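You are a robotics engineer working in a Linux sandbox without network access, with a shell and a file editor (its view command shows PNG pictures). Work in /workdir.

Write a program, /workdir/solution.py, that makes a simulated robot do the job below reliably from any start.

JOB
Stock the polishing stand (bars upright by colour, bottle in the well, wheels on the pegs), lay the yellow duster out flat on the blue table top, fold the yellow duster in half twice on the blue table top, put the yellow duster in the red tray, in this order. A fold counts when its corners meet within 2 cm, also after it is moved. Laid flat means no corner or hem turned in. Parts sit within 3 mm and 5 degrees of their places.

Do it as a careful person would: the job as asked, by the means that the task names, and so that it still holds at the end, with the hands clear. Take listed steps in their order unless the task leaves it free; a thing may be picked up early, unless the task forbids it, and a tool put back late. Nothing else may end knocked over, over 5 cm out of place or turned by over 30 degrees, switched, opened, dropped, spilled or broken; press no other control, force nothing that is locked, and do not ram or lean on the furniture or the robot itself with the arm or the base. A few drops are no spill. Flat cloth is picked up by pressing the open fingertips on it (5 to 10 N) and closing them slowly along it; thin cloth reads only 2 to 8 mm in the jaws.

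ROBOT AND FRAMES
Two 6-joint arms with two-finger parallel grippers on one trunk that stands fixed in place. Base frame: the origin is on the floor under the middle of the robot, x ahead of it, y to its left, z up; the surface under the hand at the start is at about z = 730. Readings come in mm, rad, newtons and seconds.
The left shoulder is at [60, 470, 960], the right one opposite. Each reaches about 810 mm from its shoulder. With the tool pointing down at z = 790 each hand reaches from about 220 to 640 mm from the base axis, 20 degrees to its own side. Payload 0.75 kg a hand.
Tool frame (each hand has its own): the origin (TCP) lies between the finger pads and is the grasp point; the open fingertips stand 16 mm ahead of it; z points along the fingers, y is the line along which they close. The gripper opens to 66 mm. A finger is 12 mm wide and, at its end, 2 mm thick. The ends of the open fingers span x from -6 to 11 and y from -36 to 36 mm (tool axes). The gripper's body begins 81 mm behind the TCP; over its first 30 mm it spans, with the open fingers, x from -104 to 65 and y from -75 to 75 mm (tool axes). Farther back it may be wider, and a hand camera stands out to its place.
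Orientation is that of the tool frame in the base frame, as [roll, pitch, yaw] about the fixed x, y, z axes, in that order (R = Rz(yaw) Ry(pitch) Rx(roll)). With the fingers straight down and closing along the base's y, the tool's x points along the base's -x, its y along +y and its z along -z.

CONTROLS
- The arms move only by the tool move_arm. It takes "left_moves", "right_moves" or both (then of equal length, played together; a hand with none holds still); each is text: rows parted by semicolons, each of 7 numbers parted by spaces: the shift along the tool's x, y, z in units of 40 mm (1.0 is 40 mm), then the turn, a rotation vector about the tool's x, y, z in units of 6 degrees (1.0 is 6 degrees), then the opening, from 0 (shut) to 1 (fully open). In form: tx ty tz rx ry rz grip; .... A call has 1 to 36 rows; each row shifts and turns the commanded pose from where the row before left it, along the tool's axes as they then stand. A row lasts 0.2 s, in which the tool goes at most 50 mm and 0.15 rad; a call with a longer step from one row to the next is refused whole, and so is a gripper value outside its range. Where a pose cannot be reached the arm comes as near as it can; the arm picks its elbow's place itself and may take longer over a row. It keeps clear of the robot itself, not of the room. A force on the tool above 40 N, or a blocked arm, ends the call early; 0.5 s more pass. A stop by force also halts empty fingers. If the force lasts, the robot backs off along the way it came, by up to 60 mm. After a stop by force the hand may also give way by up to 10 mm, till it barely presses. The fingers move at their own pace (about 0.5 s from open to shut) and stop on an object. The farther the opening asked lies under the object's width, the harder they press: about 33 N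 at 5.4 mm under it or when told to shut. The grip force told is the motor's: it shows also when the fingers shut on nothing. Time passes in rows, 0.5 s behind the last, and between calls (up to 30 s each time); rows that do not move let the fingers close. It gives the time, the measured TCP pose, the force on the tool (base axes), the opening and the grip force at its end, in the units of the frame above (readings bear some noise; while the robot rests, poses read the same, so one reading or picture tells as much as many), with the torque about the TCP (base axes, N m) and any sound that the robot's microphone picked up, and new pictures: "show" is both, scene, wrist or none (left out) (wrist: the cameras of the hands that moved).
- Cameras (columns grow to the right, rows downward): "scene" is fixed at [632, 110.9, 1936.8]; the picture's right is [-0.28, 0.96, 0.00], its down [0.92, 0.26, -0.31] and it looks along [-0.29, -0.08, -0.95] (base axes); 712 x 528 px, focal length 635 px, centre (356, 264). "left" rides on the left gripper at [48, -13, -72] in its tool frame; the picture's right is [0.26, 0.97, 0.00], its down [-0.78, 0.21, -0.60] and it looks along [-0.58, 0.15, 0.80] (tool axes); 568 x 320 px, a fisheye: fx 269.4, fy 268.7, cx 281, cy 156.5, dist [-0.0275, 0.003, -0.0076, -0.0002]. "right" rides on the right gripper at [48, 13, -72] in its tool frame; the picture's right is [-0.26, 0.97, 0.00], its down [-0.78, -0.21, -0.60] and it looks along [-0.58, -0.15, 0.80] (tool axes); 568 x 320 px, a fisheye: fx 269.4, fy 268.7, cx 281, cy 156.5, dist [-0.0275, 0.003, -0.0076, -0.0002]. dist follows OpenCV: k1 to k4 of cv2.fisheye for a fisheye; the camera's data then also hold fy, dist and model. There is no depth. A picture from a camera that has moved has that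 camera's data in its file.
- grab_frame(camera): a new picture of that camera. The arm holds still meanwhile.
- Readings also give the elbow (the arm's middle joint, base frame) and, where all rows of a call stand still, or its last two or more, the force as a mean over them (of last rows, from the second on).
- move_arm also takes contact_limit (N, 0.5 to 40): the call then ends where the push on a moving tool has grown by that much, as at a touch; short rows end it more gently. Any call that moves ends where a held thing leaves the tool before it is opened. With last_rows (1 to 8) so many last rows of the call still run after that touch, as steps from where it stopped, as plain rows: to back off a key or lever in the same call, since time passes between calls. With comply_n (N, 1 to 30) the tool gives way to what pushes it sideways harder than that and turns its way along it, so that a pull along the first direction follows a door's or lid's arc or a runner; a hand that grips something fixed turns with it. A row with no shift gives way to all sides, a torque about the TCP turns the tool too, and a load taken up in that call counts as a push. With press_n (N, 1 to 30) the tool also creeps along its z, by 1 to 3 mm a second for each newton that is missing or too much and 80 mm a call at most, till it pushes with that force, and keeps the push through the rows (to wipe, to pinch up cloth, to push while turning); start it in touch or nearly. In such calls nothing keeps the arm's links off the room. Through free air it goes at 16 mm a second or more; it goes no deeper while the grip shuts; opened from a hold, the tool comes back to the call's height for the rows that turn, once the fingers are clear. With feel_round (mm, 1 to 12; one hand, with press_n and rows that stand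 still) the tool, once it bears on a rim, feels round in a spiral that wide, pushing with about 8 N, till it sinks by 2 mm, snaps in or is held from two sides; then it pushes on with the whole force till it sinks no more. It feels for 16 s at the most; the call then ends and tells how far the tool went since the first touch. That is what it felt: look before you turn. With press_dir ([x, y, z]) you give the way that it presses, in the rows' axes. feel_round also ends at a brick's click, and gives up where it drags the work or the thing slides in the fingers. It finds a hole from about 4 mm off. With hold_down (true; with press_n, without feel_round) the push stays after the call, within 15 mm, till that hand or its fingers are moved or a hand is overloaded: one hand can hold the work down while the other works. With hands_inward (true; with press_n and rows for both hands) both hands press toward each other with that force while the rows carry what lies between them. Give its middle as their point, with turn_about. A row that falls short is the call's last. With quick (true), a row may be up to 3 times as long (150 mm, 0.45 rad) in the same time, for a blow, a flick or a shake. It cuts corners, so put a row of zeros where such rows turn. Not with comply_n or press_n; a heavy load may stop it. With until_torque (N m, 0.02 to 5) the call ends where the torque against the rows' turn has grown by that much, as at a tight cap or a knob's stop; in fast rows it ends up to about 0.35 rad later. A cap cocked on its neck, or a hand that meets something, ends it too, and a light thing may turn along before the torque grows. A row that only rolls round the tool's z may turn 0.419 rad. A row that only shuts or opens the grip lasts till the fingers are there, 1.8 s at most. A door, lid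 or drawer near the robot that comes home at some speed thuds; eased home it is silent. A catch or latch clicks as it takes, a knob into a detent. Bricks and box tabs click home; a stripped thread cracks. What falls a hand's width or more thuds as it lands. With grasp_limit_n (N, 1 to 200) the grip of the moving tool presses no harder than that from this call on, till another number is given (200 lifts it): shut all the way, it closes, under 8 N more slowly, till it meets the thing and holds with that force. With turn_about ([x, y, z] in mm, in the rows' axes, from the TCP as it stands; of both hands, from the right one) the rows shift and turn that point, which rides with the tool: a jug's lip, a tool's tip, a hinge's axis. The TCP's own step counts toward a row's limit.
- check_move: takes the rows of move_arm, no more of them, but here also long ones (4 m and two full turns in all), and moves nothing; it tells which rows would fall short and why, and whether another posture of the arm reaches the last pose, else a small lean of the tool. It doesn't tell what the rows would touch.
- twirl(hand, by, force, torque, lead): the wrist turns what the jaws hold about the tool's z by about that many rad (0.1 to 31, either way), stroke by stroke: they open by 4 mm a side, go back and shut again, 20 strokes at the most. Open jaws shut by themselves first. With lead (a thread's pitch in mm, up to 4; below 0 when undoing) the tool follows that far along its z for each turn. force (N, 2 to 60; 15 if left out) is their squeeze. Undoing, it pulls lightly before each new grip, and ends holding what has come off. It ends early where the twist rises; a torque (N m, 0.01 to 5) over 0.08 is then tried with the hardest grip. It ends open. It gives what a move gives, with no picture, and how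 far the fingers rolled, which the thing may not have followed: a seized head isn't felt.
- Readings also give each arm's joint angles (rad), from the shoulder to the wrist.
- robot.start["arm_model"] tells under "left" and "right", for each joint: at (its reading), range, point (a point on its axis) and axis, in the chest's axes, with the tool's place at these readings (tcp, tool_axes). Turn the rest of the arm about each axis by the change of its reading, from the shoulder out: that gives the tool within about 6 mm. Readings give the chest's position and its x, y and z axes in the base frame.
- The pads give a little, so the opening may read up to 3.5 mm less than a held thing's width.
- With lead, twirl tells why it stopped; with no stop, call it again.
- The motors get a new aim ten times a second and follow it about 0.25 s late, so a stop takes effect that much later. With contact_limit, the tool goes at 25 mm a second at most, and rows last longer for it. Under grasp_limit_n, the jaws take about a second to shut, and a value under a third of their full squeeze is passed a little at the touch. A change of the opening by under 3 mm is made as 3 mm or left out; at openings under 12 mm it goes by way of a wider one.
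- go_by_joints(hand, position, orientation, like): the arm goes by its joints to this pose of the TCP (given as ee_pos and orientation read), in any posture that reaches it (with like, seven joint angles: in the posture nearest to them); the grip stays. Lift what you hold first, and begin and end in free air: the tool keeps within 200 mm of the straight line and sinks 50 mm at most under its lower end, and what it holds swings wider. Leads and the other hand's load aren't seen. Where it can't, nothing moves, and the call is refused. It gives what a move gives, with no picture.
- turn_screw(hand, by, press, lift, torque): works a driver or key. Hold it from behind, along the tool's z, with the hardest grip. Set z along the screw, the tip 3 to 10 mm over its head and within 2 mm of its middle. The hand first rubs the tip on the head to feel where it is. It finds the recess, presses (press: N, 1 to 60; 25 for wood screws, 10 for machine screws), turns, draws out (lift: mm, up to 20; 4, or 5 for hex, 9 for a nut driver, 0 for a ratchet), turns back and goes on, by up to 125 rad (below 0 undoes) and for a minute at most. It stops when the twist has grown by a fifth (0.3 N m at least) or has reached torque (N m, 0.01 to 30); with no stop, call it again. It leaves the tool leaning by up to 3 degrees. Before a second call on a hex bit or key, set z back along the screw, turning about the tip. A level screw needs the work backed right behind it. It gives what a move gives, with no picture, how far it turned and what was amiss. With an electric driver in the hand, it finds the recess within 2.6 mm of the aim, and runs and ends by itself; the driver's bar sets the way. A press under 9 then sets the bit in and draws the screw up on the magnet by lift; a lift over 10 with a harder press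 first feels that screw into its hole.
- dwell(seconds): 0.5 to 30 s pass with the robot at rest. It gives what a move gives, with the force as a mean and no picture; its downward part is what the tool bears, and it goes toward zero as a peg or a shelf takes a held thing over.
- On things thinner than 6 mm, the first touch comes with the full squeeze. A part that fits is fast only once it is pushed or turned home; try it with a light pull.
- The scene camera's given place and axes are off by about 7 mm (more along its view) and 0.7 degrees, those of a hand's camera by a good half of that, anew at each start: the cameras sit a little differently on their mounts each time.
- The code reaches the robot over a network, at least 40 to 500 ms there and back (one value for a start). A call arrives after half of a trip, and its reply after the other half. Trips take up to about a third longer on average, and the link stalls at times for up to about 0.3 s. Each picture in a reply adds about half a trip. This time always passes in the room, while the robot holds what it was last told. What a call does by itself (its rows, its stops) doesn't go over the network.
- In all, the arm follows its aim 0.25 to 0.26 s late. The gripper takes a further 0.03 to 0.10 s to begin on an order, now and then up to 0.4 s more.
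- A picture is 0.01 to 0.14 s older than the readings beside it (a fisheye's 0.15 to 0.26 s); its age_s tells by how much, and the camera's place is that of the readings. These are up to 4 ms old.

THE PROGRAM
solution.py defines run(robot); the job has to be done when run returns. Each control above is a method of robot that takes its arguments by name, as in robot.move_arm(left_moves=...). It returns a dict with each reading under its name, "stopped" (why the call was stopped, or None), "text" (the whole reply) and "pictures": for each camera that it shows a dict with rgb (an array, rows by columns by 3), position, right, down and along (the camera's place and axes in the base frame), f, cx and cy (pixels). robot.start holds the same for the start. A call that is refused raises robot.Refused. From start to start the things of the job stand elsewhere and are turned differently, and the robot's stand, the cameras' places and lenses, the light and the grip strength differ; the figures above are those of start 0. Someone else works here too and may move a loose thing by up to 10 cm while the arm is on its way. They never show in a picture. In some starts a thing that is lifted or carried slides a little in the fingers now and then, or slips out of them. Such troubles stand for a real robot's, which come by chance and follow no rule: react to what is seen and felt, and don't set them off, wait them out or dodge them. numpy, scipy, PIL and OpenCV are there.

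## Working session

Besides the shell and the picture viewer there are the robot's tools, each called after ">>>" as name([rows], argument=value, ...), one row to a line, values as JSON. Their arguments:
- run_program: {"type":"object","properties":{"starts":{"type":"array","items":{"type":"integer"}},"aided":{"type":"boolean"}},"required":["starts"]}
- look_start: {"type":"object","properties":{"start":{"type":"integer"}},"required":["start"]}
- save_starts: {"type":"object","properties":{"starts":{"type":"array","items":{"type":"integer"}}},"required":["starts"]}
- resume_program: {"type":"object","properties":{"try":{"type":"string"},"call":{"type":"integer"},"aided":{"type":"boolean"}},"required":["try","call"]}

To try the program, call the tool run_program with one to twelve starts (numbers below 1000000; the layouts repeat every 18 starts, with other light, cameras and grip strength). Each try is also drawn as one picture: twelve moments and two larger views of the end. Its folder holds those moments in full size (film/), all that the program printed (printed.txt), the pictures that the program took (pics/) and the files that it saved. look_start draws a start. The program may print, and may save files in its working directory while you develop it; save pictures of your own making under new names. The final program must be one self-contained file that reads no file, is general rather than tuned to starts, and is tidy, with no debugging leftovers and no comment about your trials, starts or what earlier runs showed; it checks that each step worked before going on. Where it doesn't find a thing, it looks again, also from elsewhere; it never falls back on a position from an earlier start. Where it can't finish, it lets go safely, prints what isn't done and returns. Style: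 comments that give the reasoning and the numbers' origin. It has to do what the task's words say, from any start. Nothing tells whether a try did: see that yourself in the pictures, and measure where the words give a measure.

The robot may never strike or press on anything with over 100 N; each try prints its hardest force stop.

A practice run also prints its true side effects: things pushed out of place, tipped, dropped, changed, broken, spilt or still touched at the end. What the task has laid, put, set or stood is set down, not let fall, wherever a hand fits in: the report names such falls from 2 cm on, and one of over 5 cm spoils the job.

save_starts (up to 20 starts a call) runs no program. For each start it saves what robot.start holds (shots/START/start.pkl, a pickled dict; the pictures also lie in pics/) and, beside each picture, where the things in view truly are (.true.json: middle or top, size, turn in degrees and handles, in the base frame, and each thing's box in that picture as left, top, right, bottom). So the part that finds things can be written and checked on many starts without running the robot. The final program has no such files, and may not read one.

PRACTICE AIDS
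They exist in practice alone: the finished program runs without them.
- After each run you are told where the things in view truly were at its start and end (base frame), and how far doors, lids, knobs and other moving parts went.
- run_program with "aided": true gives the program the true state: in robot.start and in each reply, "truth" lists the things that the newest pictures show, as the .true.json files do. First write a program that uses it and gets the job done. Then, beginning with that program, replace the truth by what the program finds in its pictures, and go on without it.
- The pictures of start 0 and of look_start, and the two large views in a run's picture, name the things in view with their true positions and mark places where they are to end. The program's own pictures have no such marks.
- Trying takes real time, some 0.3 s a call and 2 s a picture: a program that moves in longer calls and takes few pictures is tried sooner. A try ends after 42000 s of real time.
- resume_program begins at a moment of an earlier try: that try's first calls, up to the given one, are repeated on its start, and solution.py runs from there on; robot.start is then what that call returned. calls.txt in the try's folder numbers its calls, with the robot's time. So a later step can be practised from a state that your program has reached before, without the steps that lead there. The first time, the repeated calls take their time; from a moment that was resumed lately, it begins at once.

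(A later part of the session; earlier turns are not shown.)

```bash
cd /workdir && cp -r src src_old8 && cat > /tmp/ed4.py <<'EOF'
p='/workdir/src/50_stock.py'; s=open(p).read()
a=s.index('    def held_pose(self'); b=s.index('    def stand_shift(self')
s=s[:a]+'''    def held_pose(self, view, part, held):
        """Where the part sits in the tool frame, given where it last sat; None if the picture doesn't tell.

        Between the jaws it can turn about the tool's y, and its weight or a touch can slide it down or up.
        """
        hand, shape = view.arm.pose, COLOURED[part.kind]
        down = unit(-hand.R[2] * (1, 0, 1))
        axes = np.c_[np.cross((0, 1, 0), down), (0, 1, 0), down]

        def slid(start):
            return lambda v: hand * Pose(axes @ v[:3], rot(v[3:])) * start

        def spread(mm, degrees):
            return 0.3 * mm, 0.7, mm, 0.7 * DEG, degrees * DEG, 0.7 * DEG

        starts = [Pose(slide * down, rot_y(turn * DEG)) * held for slide, turn in ((0, 0), (5, 0), (10, 0), (-5, 0), (2, 10), (2, -10))]
        near = grown(view.silhouette(hand(held(SHAPES[part.kind]))), 50)
        for _, y in POCKETS:            # a tag has its bar's colour
            near &= ~view.silhouette(self.stand(box_points(*TAG_X, y - TAG_HALF, y + TAG_HALF, RACK_TOP, RACK_TOP)))  | \\
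                view.silhouette(hand(held(shape)))
        outlines = [Outline(view, blob) for blob, _ in itertools.islice(patches(view, part.colour, near), int(part.kind != "wheel"))]
        starts[1:1] = [hand.inv() * outline.fit(shape, slid(held), spread(8, 20)) for outline in outlines]
        best = None, 0.4
        for start in starts:
            pose, share = sharpened(view, part.kind, slid(start), spread(3, 2), (7, 4, 2, 2))
            if share > best[1] + 0.05 and all(outline.match(pose(shape)) > 0.7 for outline in outlines):
                best = hand.inv() * pose, share
            if best[1] > 0.7:
                break
        note("held", best[1], best[0] and (best[0].p - held.p, rotvec(best[0].R @ held.R.T) / DEG))
        return best[0]

'''+s[b:]
open(p,'w').write(s)
EOF
python3 /tmp/ed4.py; python3 build.py; cd dev; sed -i 's/v.arm=a$/v.arm=a; w.given.update(v.d["given"])/' t47.py; timeout 550 python3 t47.py 039 030; sed -n '/^def fit_edges/,/^def /p;/^class Matches/,/^def /p' ../src/20_vision.py
```

```text
0.71 039_4 145 re 0.66 4 [-6, 4] 5
0.72 030_8 170 re 0.4 26 [0, 0] 0
0.73 039_0 79 br 0.5 77 [-4, 2] -9
0.74 030_8 148 re 0.81 1 [0, -1] 0
0.74 039_0 48 br 0.73 16 [0, -1] 0
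0.76 039_1 57 gr 0.4 3 [0, 0] 0
0.79 030_0 102 re 0.69 0 [2, 1] 2
0.79 030_1 59 gr 0.4 2 [0, 0] 0
0.79 030_10 124 re 0.8 1 [1, 0] 1
0.79 030_8 80 gr 0.89 3 [-1, 0] -2
0.79 039_8 80 gr 0.78 3 [-4, 0] -10
0.8 039_10 113 re 0.69 2 [2, 0] 2
0.8 039_7 119 re 0.84 1 [0, -1] 0
0.81 030_2 103 re 0.85 1 [1, -1] 1
0.81 030_7 119 re 0.78 0 [0, -1] 0
0.81 030_7 34 br 0.4 2 [0, 0] 0
0.81 039_0 178 re 0.9 2 [2, 0] -1
0.81 039_12 100 re 0.9 1 [1, 0] 0
0.81 039_2 111 re 0.83 1 [2, 0] 1
0.81 039_4 114 re 0.64 2 [-2, 8] 0
0.81 039_7 34 br 0.4 2 [0, 0] 0
0.82 030_12 100 re 0.9 1 [2, 0] 1
[0.8 0.8 0.9 1. ] 109
[(np.float64(0.86), '030_1', '120', 're', 0.58, 0, [-4, 9], -6), (np.float64(0.86), '030_3', '128', 're', 0.66, 1, [0, 8], -3), (np.float64(0.86), '039_1', '123', 're', 0.64, 1, [-6, 8], -6), (np.float64(0.86), '039_14', '128', 're', 0.82, 9, [3, -1], 8), (np.float64(0.87), '039_0', '63', 'br', 0.73, 25, [-7, -21], -16), (np.float64(0.87), '039_3', '117', 'bl', 0.69, 3, [1, 6], -4), (np.float64(0.92), '030_2', '59', 'gr', 0.77, 1, [1, -6], 0), (np.float64(0.94), '039_4', '38', 'br', 0.58, 3, [-1, -7], -20), (np.float64(0.95), '039_0', '113', 'gr', 0.66, 92, [-3, 8], 75), (np.float64(0.98), '039_4', '92', 'bl', 0.52, 13, [-1, 2], 12)]
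class Matches:
    """For each edge sample, the nearest strong edge of the right kind within `reach` pixels."""

    def __init__(self, view, seen_from, edges, reach):
        pixels, normals = edge_pixels(view, seen_from, edges)
        shown = view.shows(pixels)
        edges, pixels, normals = edges[shown], pixels[shown], normals[shown]
        offsets = np.arange(-reach - 1, reach + 1.1, 0.5)
        colours = view.colours(pixels[:, None] + offsets[:, None] * normals[:, None], max(0.6, reach / 6))
        change, offsets = colours[:, 2:] - colours[:, :-2], offsets[1:-1]
        mixes = edges[:, None, 9:12]
        rise = np.where(mixes.any(-1), np.sum(change * mixes, -1), norm(change) / 1.5)
        peaks = (rise[:, 1:-1] >= rise[:, :-2]) & (rise[:, 1:-1] >= rise[:, 2:])
        best = np.argmax(peaks * rise[:, 1:-1] * np.exp(-0.5 * (offsets[1:-1] / reach) ** 2), 1) + 1
        before, top, after = (rise[np.arange(len(rise)), best + k] for k in (-1, 0, 1))
        found = (top >= before) & (top >= after) & (top > 6 / max(1.0, reach / 5))   # 6 levels a pixel beat the grain
        shift = offsets[best] + 0.25 * (before - after) / np.minimum(before - 2 * top + after, -1e-6)
        self.view, self.sought = view, len(edges)
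        self.points, self.normals = edges[found, :3], normals[found]
        self.pixels = (pixels + shift[:, None] * normals)[found]

    def misses(self, seen_from):
        return np.sum((self.view.project(self.points, seen_from) - self.pixels) * self.normals, 1)

    def hits(self, seen_from, within=0.9):
        return int(np.sum(np.abs(self.misses(seen_from)) < within))


def softened(misses, scale):
def fit_edges(view, edges, seen_from, spread, reaches=(8, 5, 3, 2)):
    """Fit numbers x, each about as large as `spread` says, until the edges lie on the picture's.

    seen_from(x) is the camera's pose in the edges' frame; `edges` may be a function of that pose.
    Returns x, the count of samples that agree and the count that were in view.
    """
    spread = np.asarray(spread, float)
    x, matches = np.zeros(len(spread)), None
    for reach in reaches:
        matches = Matches(view, seen_from(x), edges(seen_from(x)) if callable(edges) else edges, reach)
        x = least_squares(lambda v: np.r_[softened(matches.misses(seen_from(v)), reach / 4), v / spread],
                          x, x_scale=spread, max_nfev=10).x
    return x, matches.hits(seen_from(x)), matches.sought


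def edge_score(view, seen_from, edges, blur=2.0):
```

```bash
cd /workdir/dev && cat > t47.py <<'EOF'
"""first held view of each carry: estimate (from nominal grip) against truth, in the tool frame"""
from replay import *
from off import load
import re,os
w=Stocker(Mock(0)); rows=[]
class A: pass
for d in sorted(sum((glob.glob('/workdir/runs/%s*'%a) for a in sys.argv[1:]),[])):
    log=open(d+'/out.txt').read(); m=re.search(r'\[(\d+) \S+ \S+\] STOCKED',log)
    if not m: continue
    dd=pickle.load(open([f for f in sorted(glob.glob(d+'/v*.pkl')) if int(f[-7:-4])>int(m.group(1))][0],'rb')); S=on_table(*dd['given']['stand'])
    off=np.median([min((t['centre']-S((*q,z)) for q,z in [(q,44) for q in POCKETS]+[(q,17) for q in PEGS]),key=norm) for t in dd['truth'] if t['name'] in('compound bar','felt wheel')],0)
    colour=None
    for l in log.split('\n'):
        m=re.search(r'PLAN (\w+) \[([^\]]*)\] .* width (\S+) direct (\w+)',l)
        if m: colour,width,first=m.group(1),float(m.group(3)),m.group(4)=='True' and float(m.group(2).split()[2])>(760 if m.group(1)!='grey' else 0)
        m=re.search(r'\[(\d+) \S+ \S+\] held (\S+) (.*)',l)
        if not m or not first: continue
        first=False
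        v=load(d+'/v%03d.pkl'%int(m.group(1))); a=A(); a.pose=hand=v.hands[v.name]; v.arm=a; w.given.update(v.d["given"]); part=Part(colour,Pose())
        T=[t for t in v.truth or [] if t['name'] in ('compound bar','polish bottle','felt wheel')]
        if not T: continue
        t=min(T,key=lambda t:norm(hand.p-t['centre']))
        lean=np.arctan2(-hand.R[2,0],-hand.R[2,2])*-1
        g=min((g for g in GRIPS[part.kind] if abs(g.width-width)<.6),key=lambda g:norm(g.tool.R[2]-hand.R[2])); held=g.tool.inv()
        got=[]; lib.note=lambda *x: got.append(x)
        new=w.held_pose(v,part,held); est=new or held; true=hand.inv()(t['centre']-off)
        rows.append((d[14:17]+'_'+d[23:],m.group(1),colour[:3],round(got[-1][1],2),t.get('tilt'),(true-held.p)[::2],(est.p-true)[::2],round(rotvec(est.R@held.R.T)[1]/DEG),round(np.degrees(np.arccos(-hand.R[2,2])))))
for r in rows:
    if norm(r[5])>4.5 or norm(r[6])>4 or abs(r[7])>4 or r[3]<.45 or r[4]>5: print(*r)
for c in ('bro','gre','blu','red'):
    R=[r for r in rows if r[2]==c]; print(c,len(R),'nominal err',np.sqrt(np.mean([r[5]**2 for r in R],0)),'est err',np.sqrt(np.mean([r[6]**2 for r in R],0)))
EOF
sed -i "s/colour\[:3\]/colour[:3] if colour!='grey' else 'whe'/; s/('bro','gre','blu','red')/('bro','gre','blu','red','whe')/" t47.py
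(timeout 570 python3 t47.py 039 030 045 029 > /tmp/new.txt 2>&1 &) ; mkdir -p /tmp/old && cp *.py /tmp/old/ && cat ../src_old8/*.py > /tmp/old/lib.py && cd /tmp/old && timeout 570 python3 t47.py 039 030 045 029 > /tmp/oldr.txt 2>&1; sleep 10; echo OLD; cat /tmp/oldr.txt; echo NEW; cat /tmp/new.txt
```

```text
OLD
029_2 83 blu 0.72 2 [ 2.1 -1.6] [-0.   5.4] -2 26
029_2 128 red 0.83 1 [ 7.5 -2.2] [ 0.2 -0.6] 0 48
029_3 116 blu 0.82 3 [ 5.3 -7.8] [1.1 4.7] -2 43
029_3 160 whe 0.64 1 [-3.   5.6] [ 0.1 -0.5] -1 31
029_7 55 bro 0.92 2 [ 2.  -4.4] [-2.1  0.2] -1 32
029_7 134 gre 0.74 3 [ 0.4 -1. ] [ 2.6 -3.8] 1 3
029_7 193 gre 0.71 3 [ 0.9 -0.1] [ 2.6 -3.1] 2 3
029_7 276 whe 0.69 4 [-0.  -1.1] [-0.1  0. ] -9 20
029_7 299 whe 0.8 5 [ 0.1 -1.3] [-0.1  1.6] 8 28
030_1 59 gre 0.63 2 [-0.1 -1.6] [ 3.9 -4.3] 1 2
030_10 70 gre 0.58 4 [-0.1  0.6] [ 3.6 -3.6] 1 3
030_3 106 blu 0.8 2 [ 4.  -7.2] [2.7 2.6] -1 43
030_3 151 whe 0.65 1 [-3.4  5. ] [-0.1 -0.5] -1 32
030_7 184 whe 0.74 2 [ 0.3 -1.7] [-0.6  2.1] 8 26
030_8 39 bro 0.66 4 [ 0.6 -7.3] [0.6 3.9] 4 29
030_8 148 red 0.71 1 [ -0.2 -11.5] [4.4 7.3] 10 48
039_0 38 bro 0.7 3 [-1.8  1.2] [ 0.1 -7.1] -10 10
039_1 57 gre 0.65 3 [ 0.2 -1.3] [ 4.3 -4.3] 2 2
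039_10 70 gre 0.4 4 [ 0.3 -0.3] [-0.3  0.3] 0 3
039_14 103 red 0.6 1 [ 0.3 26. ] [ -0.3 -23.5] -1 1
039_14 170 whe 0.59 5 [1.5 1.5] [-1.2  1.6] -6 32
039_16 80 blu 0.67 2 [ 0.7 -3.6] [-2.8  4.9] -1 2
039_16 102 red 0.68 0 [ 0.3 -2.9] [-2.9  8.8] -3 1
039_17 59 bro 0.96 3 [ 1.8 -4.4] [-1.9  0.3] 1 48
039_2 134 red 0.89 1 [ 8.7 -3. ] [ 0.3 -1.3] 0 48
039_3 117 blu 0.82 3 [  5.7 -10.2] [-1.8  1.8] -1 47
039_3 139 red 0.78 1 [5.2 2.4] [-1.7 -2.9] -1 7
039_3 161 whe 0.64 1 [-2.6  3.8] [-0.3  0.3] -1 31
039_3 205 whe 0.64 1 [ 4.3 -2.9] [-2.3  2. ] -2 16
039_4 38 bro 0.74 3 [1.  0.5] [-3.7  5.3] 3 21
039_4 61 gre 0.57 2 [0.2 0.1] [-3.  10.2] -1 11
039_4 136 red 0.65 1 [10.  -2.7] [-7.8  6.3] 2 48
039_8 39 bro 0.71 3 [ 0.4 -5.6] [1.9 5.5] 1 29
045_1 80 blu 0.72 1 [ 0.9 -0.1] [-2.2  6.8] -1 1
045_10 59 gre 0.69 3 [ 1.4 -1. ] [ 3.6 -3.3] 2 3
045_10 163 whe 0.83 1 [-1.4  6.5] [-0.4  1.2] -2 13
045_2 168 whe 0.67 6 [ 0.4 -1.1] [-1.5  0.6] -1 14
045_8 149 red 0.71 1 [ 8.  -2.8] [-7.8  6.3] 1 48
bro 33 nominal err [1.6 2.4] est err [1.7 2.4]
gre 34 nominal err [1.1 0.9] est err [2.  2.6]
blu 33 nominal err [2.2 3.3] est err [1.5 2.3]
red 39 nominal err [3.1 4.8] est err [2.1 4.5]
whe 99 nominal err [1.5 1.6] est err [0.9 1.2]
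NEW
029_2 128 red 0.66 1 [ 7.5 -2.2] [-5.9  4.7] 3 48
029_3 116 blu 0.71 3 [ 5.3 -7.8] [-5.4  2.6] -1 43
029_3 160 whe 0.4 1 [-3.   5.6] [ 3.  -5.6] 0 31
029_7 55 bro 0.95 2 [ 2.  -4.4] [-2.5  0.3] 1 32
029_7 193 gre 0.4 3 [ 0.9 -0.1] [-0.9  0.1] 0 3
029_7 276 whe 0.58 4 [-0.  -1.1] [-0.7  1. ] -10 20
030_1 59 gre 0.4 2 [-0.1 -1.6] [0.1 1.6] 0 2
030_2 59 gre 0.79 1 [0.6 0.1] [-0.2 -6.4] 0 1
030_3 106 blu 0.8 2 [ 4.  -7.2] [-3.4  1.4] 0 43
030_3 151 whe 0.4 1 [-3.4  5. ] [ 3.4 -5. ] 0 32
030_3 196 whe 0.61 1 [ 2.8 -1.9] [-2.2  3.4] -3 17
030_8 39 bro 0.77 4 [ 0.6 -7.3] [-2.7  0.4] 2 29
030_8 148 red 0.4 1 [ -0.2 -11.5] [ 0.2 11.5] 0 48
039_0 38 bro 0.76 3 [-1.8  1.2] [-2.7 -4. ] -10 10
039_1 57 gre 0.4 3 [ 0.2 -1.3] [-0.2  1.3] 0 2
039_14 103 red 0.89 1 [ 0.3 26. ] [-0.5 -2.2] -1 1
039_14 170 whe 0.61 5 [1.5 1.5] [-0.4  0.4] -6 32
039_17 59 bro 0.96 3 [ 1.8 -4.4] [-1.9  0.7] 2 48
039_2 134 red 0.56 1 [ 8.7 -3. ] [-6.8  2.9] 12 48
039_3 117 blu 0.65 3 [  5.7 -10.2] [-5.   3.8] 2 47
039_3 139 red 0.68 1 [5.2 2.4] [-3.4 -1.1] 2 7
039_3 161 whe 0.48 1 [-2.6  3.8] [ 1.9 -3.2] 0 31
039_3 205 whe 0.57 1 [ 4.3 -2.9] [-3.   0.9] 4 16
039_4 136 red 0.54 1 [10.  -2.7] [-6.8  3.4] 2 48
039_8 39 bro 0.71 3 [ 0.4 -5.6] [1.9 5.6] 2 29
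045_1 80 blu 0.72 1 [ 0.9 -0.1] [-2.1  6.8] -1 1
045_10 59 gre 0.4 3 [ 1.4 -1. ] [-1.4  1. ] 0 3
045_10 163 whe 0.82 1 [-1.4  6.5] [-0.4  1.2] -2 13
045_2 60 gre 0.72 1 [ 1.4 -1.1] [-0.  -4.8] 0 1
045_2 168 whe 0.68 6 [ 0.4 -1.1] [-1.5  0.6] -1 14
045_8 149 red 0.67 1 [ 8.  -2.8] [-7.3  5.6] 2 48
bro 33 nominal err [1.6 2.4] est err [1.7 1.8]
gre 34 nominal err [1.1 0.9] est err [1.3 1.7]
blu 33 nominal err [2.2 3.3] est err [2.  1.8]
red 39 nominal err [3.1 4.8] est err [2.4 2.6]
whe 99 nominal err [1.5 1.6] est err [1.1 1.4]
```

```bash
cd /workdir/dev && cat > t48.py <<'EOF'
from replay import *
from off import load
ims=[];L=[]
for a in sys.argv[1:]:
    d,n,colour,width=a.split(':'); v=load('/workdir/runs/%s/v%03d.pkl'%(d,int(n))); hand=v.hands[v.name]; kind=KINDS[colour]
    g=min((g for g in GRIPS[kind] if abs(g.width-float(width))<.6),key=lambda g:norm(g.tool.R[2]-hand.R[2])); pose=hand*g.tool.inv()
    e=part_edges(kind,pose.inv()(v.pose.p)); im=img(v,3); dots(im,v.project(pose(e[::2,:3])),3,(255,0,255),1)
    c=(v.project(pose.p)*3).astype(int); ims.append(im[max(0,c[1]-260):max(0,c[1]-260)+520,c[0]-180:c[0]+180]); L.append(a)
show(ims,4,1,L)
EOF
python3 t48.py 030_start1:59:green:22 045_start10:59:green:22 045_start1:80:blue:22 039_start0:38:brown:22
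```

```text
(no output)
```

View /workdir/v/a.png

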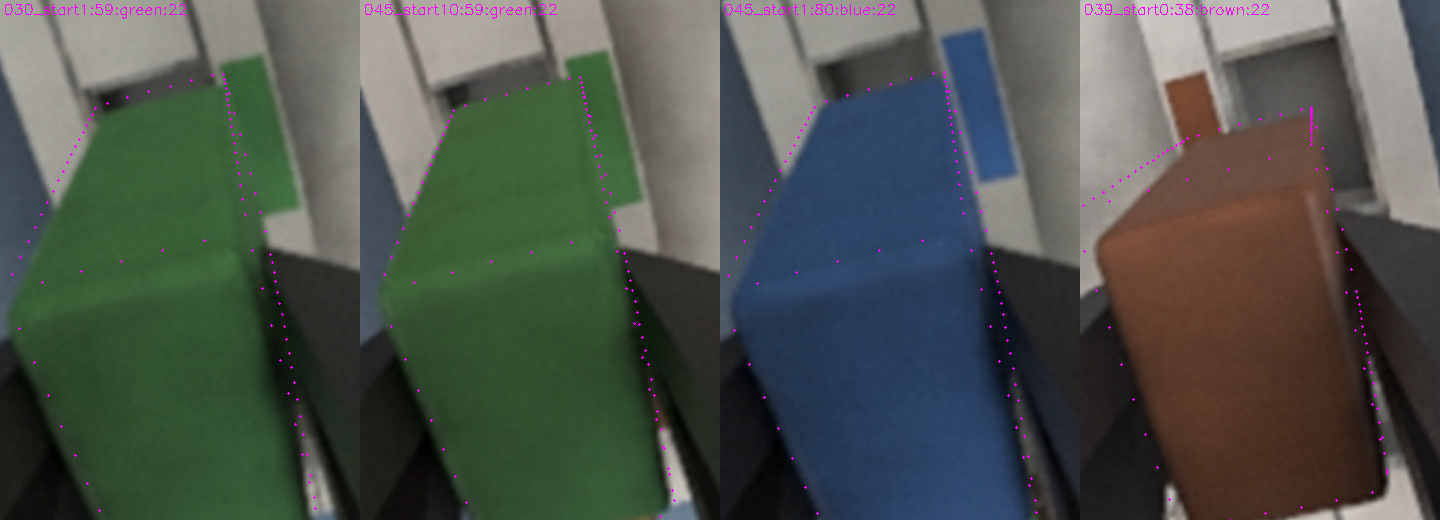

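```bash
cd /workdir && cat > /tmp/ed5.py <<'EOF'
p='/workdir/src/50_stock.py'; s=open(p).read()
a=s.index('    def held_pose(self'); b=s.index('    def stand_shift(self')
s=s[:a]+'''    def held_pose(self, view, part, held):
        """Where the part sits in the tool frame, given where it last sat; None if the picture doesn't tell.

        Between the jaws it can slide along the tool's x and z, and turn about y.
        """
        view, hand, shape = copy.copy(view), view.arm.pose, COLOURED[part.kind]
        view.clear = view.clear.copy()
        for colour, (_, y) in zip(self.tag_colours(), POCKETS):
            if colour == part.colour:   # the tag would pass for a piece of the bar
                view.cover(self.stand(box_points(*TAG_X, y - TAG_HALF, y + TAG_HALF, RACK_TOP, RACK_TOP)), 6)

        def slid(start):
            return lambda v: hand * Pose(v[:3], rot(v[3:])) * start

        def spread(mm, degrees):
            return mm, 0.7, mm, 0.7 * DEG, degrees * DEG, 0.7 * DEG

        starts = [held] + [Pose((x, 0, z), rot_y(turn * DEG)) * held
                           for x, z, turn in ((0, 5, 0), (0, 10, 0), (5, 3, 0), (-5, 3, 0), (0, 2, 10), (0, 2, -10))]
        near = grown(view.silhouette(hand(held(SHAPES[part.kind]))), 50) & view.clear
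        outlines = [Outline(view, blob) for blob, _ in itertools.islice(patches(view, part.colour, near), int(part.kind != "wheel"))]
        starts[1:1] = [hand.inv() * outline.fit(shape, slid(held), spread(10, 15)) for outline in outlines]
        best, score = None, 0.35
        for start in starts:
            pose, share = sharpened(view, part.kind, slid(start), spread(3, 2), (7, 4, 2, 2))
            # Edges of the background can fit a pose as well, so a larger change has to fit better.
            sits = hand.inv() * pose
            share -= min(0.15, norm(sits.p - held.p) / 80 + norm(rotvec(sits.R @ held.R.T)) / 2)
            if share > score and all(outline.match(pose(shape)) > 0.7 for outline in outlines):
                best, score = sits, share
            if score > 0.7:
                break
        note("held", score, best and (best.p - held.p, rotvec(best.R @ held.R.T) / DEG))
        return best

'''+s[b:]
s=s.replace('''        order = max(itertools.permutations(range(3)), key=lambda order: self.tag_votes[range(3), order].sum())
        return (far_first([seat(BAR_COLOURS[k], pocket, RACK_TOP) for k, pocket in zip(order, POCKETS)])
''','''        return (far_first([seat(colour, pocket, RACK_TOP) for colour, pocket in zip(self.tag_colours(), POCKETS)])
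''')
s=s.replace('''    def seats(self):
''','''    def tag_colours(self):
        """The colour of each pocket's tag."""
        order = max(itertools.permutations(range(3)), key=lambda order: self.tag_votes[range(3), order].sum())
        return [BAR_COLOURS[k] for k in order]

    def seats(self):
''')
open(p,'w').write(s)
p='/workdir/src/00_head.py'; s=open(p).read()
s=s.replace("import itertools\n","import copy\nimport itertools\n"); open(p,'w').write(s)
EOF
python3 /tmp/ed5.py; python3 build.py; cd dev; python3 - <<'EOF'
s=open('t47.py').read()
s=s.replace("    colour=None\n","    colour=None; cols=[]\n    for c in re.findall(r'PLAN (\\w+)',log):\n        if c in BAR_COLOURS and c not in cols: cols.append(c)\n    w.tag_colours=lambda: cols[::-1]\n")
open('t47.py','w').write(s)
EOF
(timeout 570 python3 t47.py 039 029 > /tmp/a.txt 2>&1 &) ; timeout 570 python3 t47.py 030 045 > /tmp/b.txt 2>&1; sleep 15; cat /tmp/a.txt /tmp/b.txt
```

```text
029_2 128 red 0.72 1 [ 7.5 -2.2] [ 0.2 -0.6] 0 48
029_3 116 blu 0.65 3 [ 5.3 -7.8] [-2.3 -0.9] -1 43
029_3 160 whe 0.55 1 [-3.   5.6] [ 0.1 -0.5] -1 31
029_7 55 bro 0.87 2 [ 2.  -4.4] [-2.2 -0.1] 1 32
029_7 276 whe 0.6 4 [-0.  -1.1] [-0.1  0. ] -9 20
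029_7 299 whe 0.72 5 [ 0.1 -1.3] [-0.1  1.6] 8 28
039_14 103 red 0.35 1 [ 0.3 26. ] [ -0.3 -26. ] 0 1
039_14 170 whe 0.5 5 [1.5 1.5] [-1.2  1.6] -6 32
039_17 59 bro 0.9 3 [ 1.8 -4.4] [-1.9  0.3] 1 48
039_2 134 red 0.75 1 [ 8.7 -3. ] [ 0.3 -1.3] 0 48
039_3 117 blu 0.56 3 [  5.7 -10.2] [-1.5  1.7] -2 47
039_3 139 red 0.73 1 [5.2 2.4] [-1.7 -2.9] -1 7
039_3 161 whe 0.58 1 [-2.6  3.8] [-0.4  0.6] -1 31
039_3 205 whe 0.6 1 [ 4.3 -2.9] [-2.3  2. ] -2 16
039_4 136 red 0.58 1 [10.  -2.7] [-7.8  6.3] 2 48
039_8 39 bro 0.68 3 [ 0.4 -5.6] [2.2 5.2] 3 29
bro 18 nominal err [1.6 2.3] est err [1.8 1.7]
gre 19 nominal err [1.1 1. ] est err [1.6 1.3]
blu 18 nominal err [2.5 3.7] est err [1.5 1.2]
red 21 nominal err [3.6 5.9] est err [1.9 6. ]
whe 54 nominal err [1.6 1.5] est err [0.9 1.2]
030_3 106 blu 0.68 2 [ 4.  -7.2] [ 0.  -1.9] -1 43
030_3 151 whe 0.57 1 [-3.4  5. ] [-0.1 -0.4] -1 32
030_7 184 whe 0.67 2 [ 0.3 -1.7] [-0.6  2.1] 8 26
030_8 39 bro 0.55 4 [ 0.6 -7.3] [0.3 4.5] 1 29
030_8 148 red 0.35 1 [ -0.2 -11.5] [ 0.2 11.5] 0 48
045_10 163 whe 0.72 1 [-1.4  6.5] [-0.4  1.2] -2 13
045_2 168 whe 0.66 6 [ 0.4 -1.1] [-1.5  0.7] -1 14
045_7 183 whe 0.7 1 [ 1.3 -0.4] [-1.8  1.5] 8 24
045_8 149 red 0.65 1 [ 8.  -2.8] [-7.8  6.3] 1 48
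bro 15 nominal err [1.5 2.5] est err [1.4 1.8]
gre 15 nominal err [1.1 0.8] est err [1.6 1.3]
blu 15 nominal err [1.7 2.8] est err [1.6 1.3]
red 18 nominal err [2.4 3.2] est err [2.  3.2]
whe 45 nominal err [1.5 1.7] est err [1.  1.3]
```

```bash
cd /workdir && cat > /tmp/ed6.py <<'EOF'
p='/workdir/src/50_stock.py'; s=open(p).read()
s=s.replace('''        starts = [held] + [Pose((x, 0, z), rot_y(turn * DEG)) * held
                           for x, z, turn in ((0, 5, 0), (0, 10, 0), (5, 3, 0), (-5, 3, 0), (0, 2, 10), (0, 2, -10))]
''','''        down = -hand.R[2] * (1, 0, 1)
        starts = [Pose(slide * down + (x, 0, 0), rot_y(turn * DEG)) * held for slide, x, turn in
                  ((0, 0, 0), (5, 0, 0), (11, 0, 0), (3, 5, 0), (0, -5, 0), (-7, 0, 0), (18, 0, 0), (26, 0, 0), (2, 0, 10), (2, 0, -10))]
''')
a=s.index('    def search(self'); b=s.index('    def pick(self')
s=s[:a]+'''    def inspect(self, spot):
        """Look at a spot of the table with the nearer hand's camera."""
        arm = min(self.arms, key=lambda arm: norm(arm.shoulder - spot))
        for yaw, lean in ((0, 0), (0, 25), (70, 0), (-70, 0), (130, 0), (-130, 0)):
            pose = self.viewpoint(arm, spot, np.arctan2(*(spot - arm.shoulder)[1::-1]) + yaw * DEG, lean * DEG, 200)
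            if pose:
                self.park(self.other(arm))
                self.fly(arm, pose, opening=FULL_OPEN)
                self.notice(self.look(arm))
                return

    def search(self, colour):
        """Look for loose parts of a colour: from above, then with the hands out of the way, then with them."""
        def found():
            return [part for part in self.loose if part.colour == colour]

        self.notice(self.look())
        if not found():
            self.park()
            self.notice(self.look())
        for y, x in itertools.product(range(-400, 401, 160), (-150, 60)):
            if not found():
                self.inspect(self.table((x, y, 0)))
        for part in found():
            if not part.upright:        # so may one look that stands at the picture's rim
                self.inspect(part.pose.p)
        return found()

'''+s[b:]
a=s.index('    def holds(self'); b=s.index('    def free_spots(self')
s=s[:a]+'''    def holds(self, part, pose, spare, least, among=None):
        """For each arm and grip, or for those `among`, the best tool pose at a part's pose, with a gap of at least `least`."""
        columns, best = self.obstacles(part), {}
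        underside = pose(SHAPES[part.kind])[:, 2].min()
        for (arm, grip), turn in itertools.product(among or itertools.product(self.arms, GRIPS[part.kind]), SYMMETRIES[part.kind]):
            tool = pose * Pose(R=turn) * grip.tool
            merit = self.merit(arm, tool, min(grip.width + spare, FULL_OPEN), underside, columns)
            if merit and merit[1] >= least and merit[0] > best.get((arm, grip), (-99,))[0]:
                best[arm, grip] = merit[0], tool
        return best

'''+s[b:]
s=s.replace("key=lambda pair: -pair[0])[:14]]","key=lambda pair: -pair[0])[:30]]")
a=s.index('            for spot, yaw in itertools.product(spots, yaws):'); b=s.index('    def inspect(self')
s=s[:a]+'''            for spot, yaw in itertools.product(spots, yaws):
                stop = Seat(part.colour, resting(part.kind, *spot, yaw))
                first = carry(picks, self.holds(part, stop.pose, 16, 10.0, picks), stop)
                if first and carry(self.holds(part, stop.pose, 16, 10.0, finals), finals, seat):
                    return first
            for spot in [] if part.upright else spots:
                standing = self.holds(part, resting(part.kind, *spot), 16, 10.0)
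                for yaw in np.radians(range(0, 360, 45)) if standing else ():
                    stop = Seat(part.colour, Pose(at(spot, part.pose.p[2] - TABLE_Z), rot_z(yaw) @ part.pose.R))
                    first = carry(picks, self.holds(part, stop.pose, 16, 10.0, picks), stop)
                    if first and carry(self.holds(part, stop.pose, 16, 10.0, standing), standing, stop):
                        return first
        return None

'''+s[b:]
open(p,'w').write(s)
EOF
python3 /tmp/ed6.py; python3 build.py; cd dev; cat >> t44.py <<'EOF'
for k in range(4):
    t=time.time(); pl=w.plan(part,seat); print(time.time()-t, pl and (pl[0].name,np.degrees(np.arccos(-pl[2].R[2,2])),np.degrees(np.arccos(-pl[3].R[2,2])),pl[4].pose.p,pl[4] is seat))
    if not pl or pl[4] is seat: break
    w.loose.remove(part); part=Part(part.colour,pl[3]*pl[1].tool.inv()); w.loose.append(part)
EOF
python3 t44.py 045_start17/v139 red | tail -4; timeout 300 python3 t11.py 3 8 17 14 2>&1 | cut -c1-200;  timeout 200 python3 t47.py 039_start14 030_start8 | cut -c1-100
```

```text
[array([302.1, 226.6]), array([301.9, 266.6]), array([341.7, 306.8]), array([301.7, 306.6]), array([341.9, 266.8]), array([302.9,  66.6]), array([383.1,  27. ]), array([342.1, 226.8]), array([302.3, 186.6]), array([381.7, 307. ]), array([383.7, -93. ]), array([302.7, 106.6]), array([302.5, 146.6]), array([301.5, 346.6]), array([381.9, 267. ]), array([421.5, 347.2]), array([381.5, 347. ]), array([341.5, 346.8]), array([382.1, 227. ]), array([421.7, 307.2])]
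2.4396376609802246 ('right', np.float64(0.0), np.float64(0.0), array([302.9,  66.6, 746. ]), False)
0.743382453918457 ('left', np.float64(42.0), np.float64(48.0), array([302.9,  66.6, 770. ]), False)
0.6973636150360107 ('right', np.float64(7.999999999999981), np.float64(7.999999999999981), array([ 563.9, -182.2,  778. ]), True)
3 [492.0, 230.0] 4s  | l 42/34 | l 36/34 > r 42/22 | r 24/22 | r 8/32 | l 16/50 | r 8/50 | r 0/50
8 [492.0, 180.0] 4s  | r 37/34 | r 37/34 > r 48/34 | r 12/22 | r 0/32 | r 24/50 | r 0/50 | r 0/50
17 [493.0, 230.0] 4s  | l 42/34 | r 36/22 | r 24/22 | r 8/32 | l 16/50 | r 8/50 | r 0/50
14 [493.0, 180.0] 4s  | r 37/34 | r 24/22 | l 8/22 > r 16/22 | r 0/32 | r 31/50 | r 0/50 | r 0/50
030_8 39 bro 0.69 4 [ 0.6 -7.3] [-2.6  0.3] 2 29
030_8 148 red 0.35 1 [ -0.2 -11.5] [ 0.2 11.5] 0 48
039_14 103 red 0.74 1 [ 0.3 26. ] [-0.7 -1.9] -1 1
039_14 170 whe 0.58 5 [1.5 1.5] [-0.1 -0.2] -5 32
bro 2 nominal err [2.2 5.4] est err [2.7 0.6]
gre 2 nominal err [1.9 1.2] est err [2.2 0.9]
blu 2 nominal err [2.3 1.6] est err [2.4 1. ]
red 4 nominal err [ 1.2 14.2] est err [0.8 5.9]
whe 6 nominal err [1.7 1.2] est err [0.7 1. ]
```

```bash
cd /workdir && ./b.sh main_f1 && python3 -c "import ast;ast.parse(open('solution.py').read())"
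```

```text
(no output)
```

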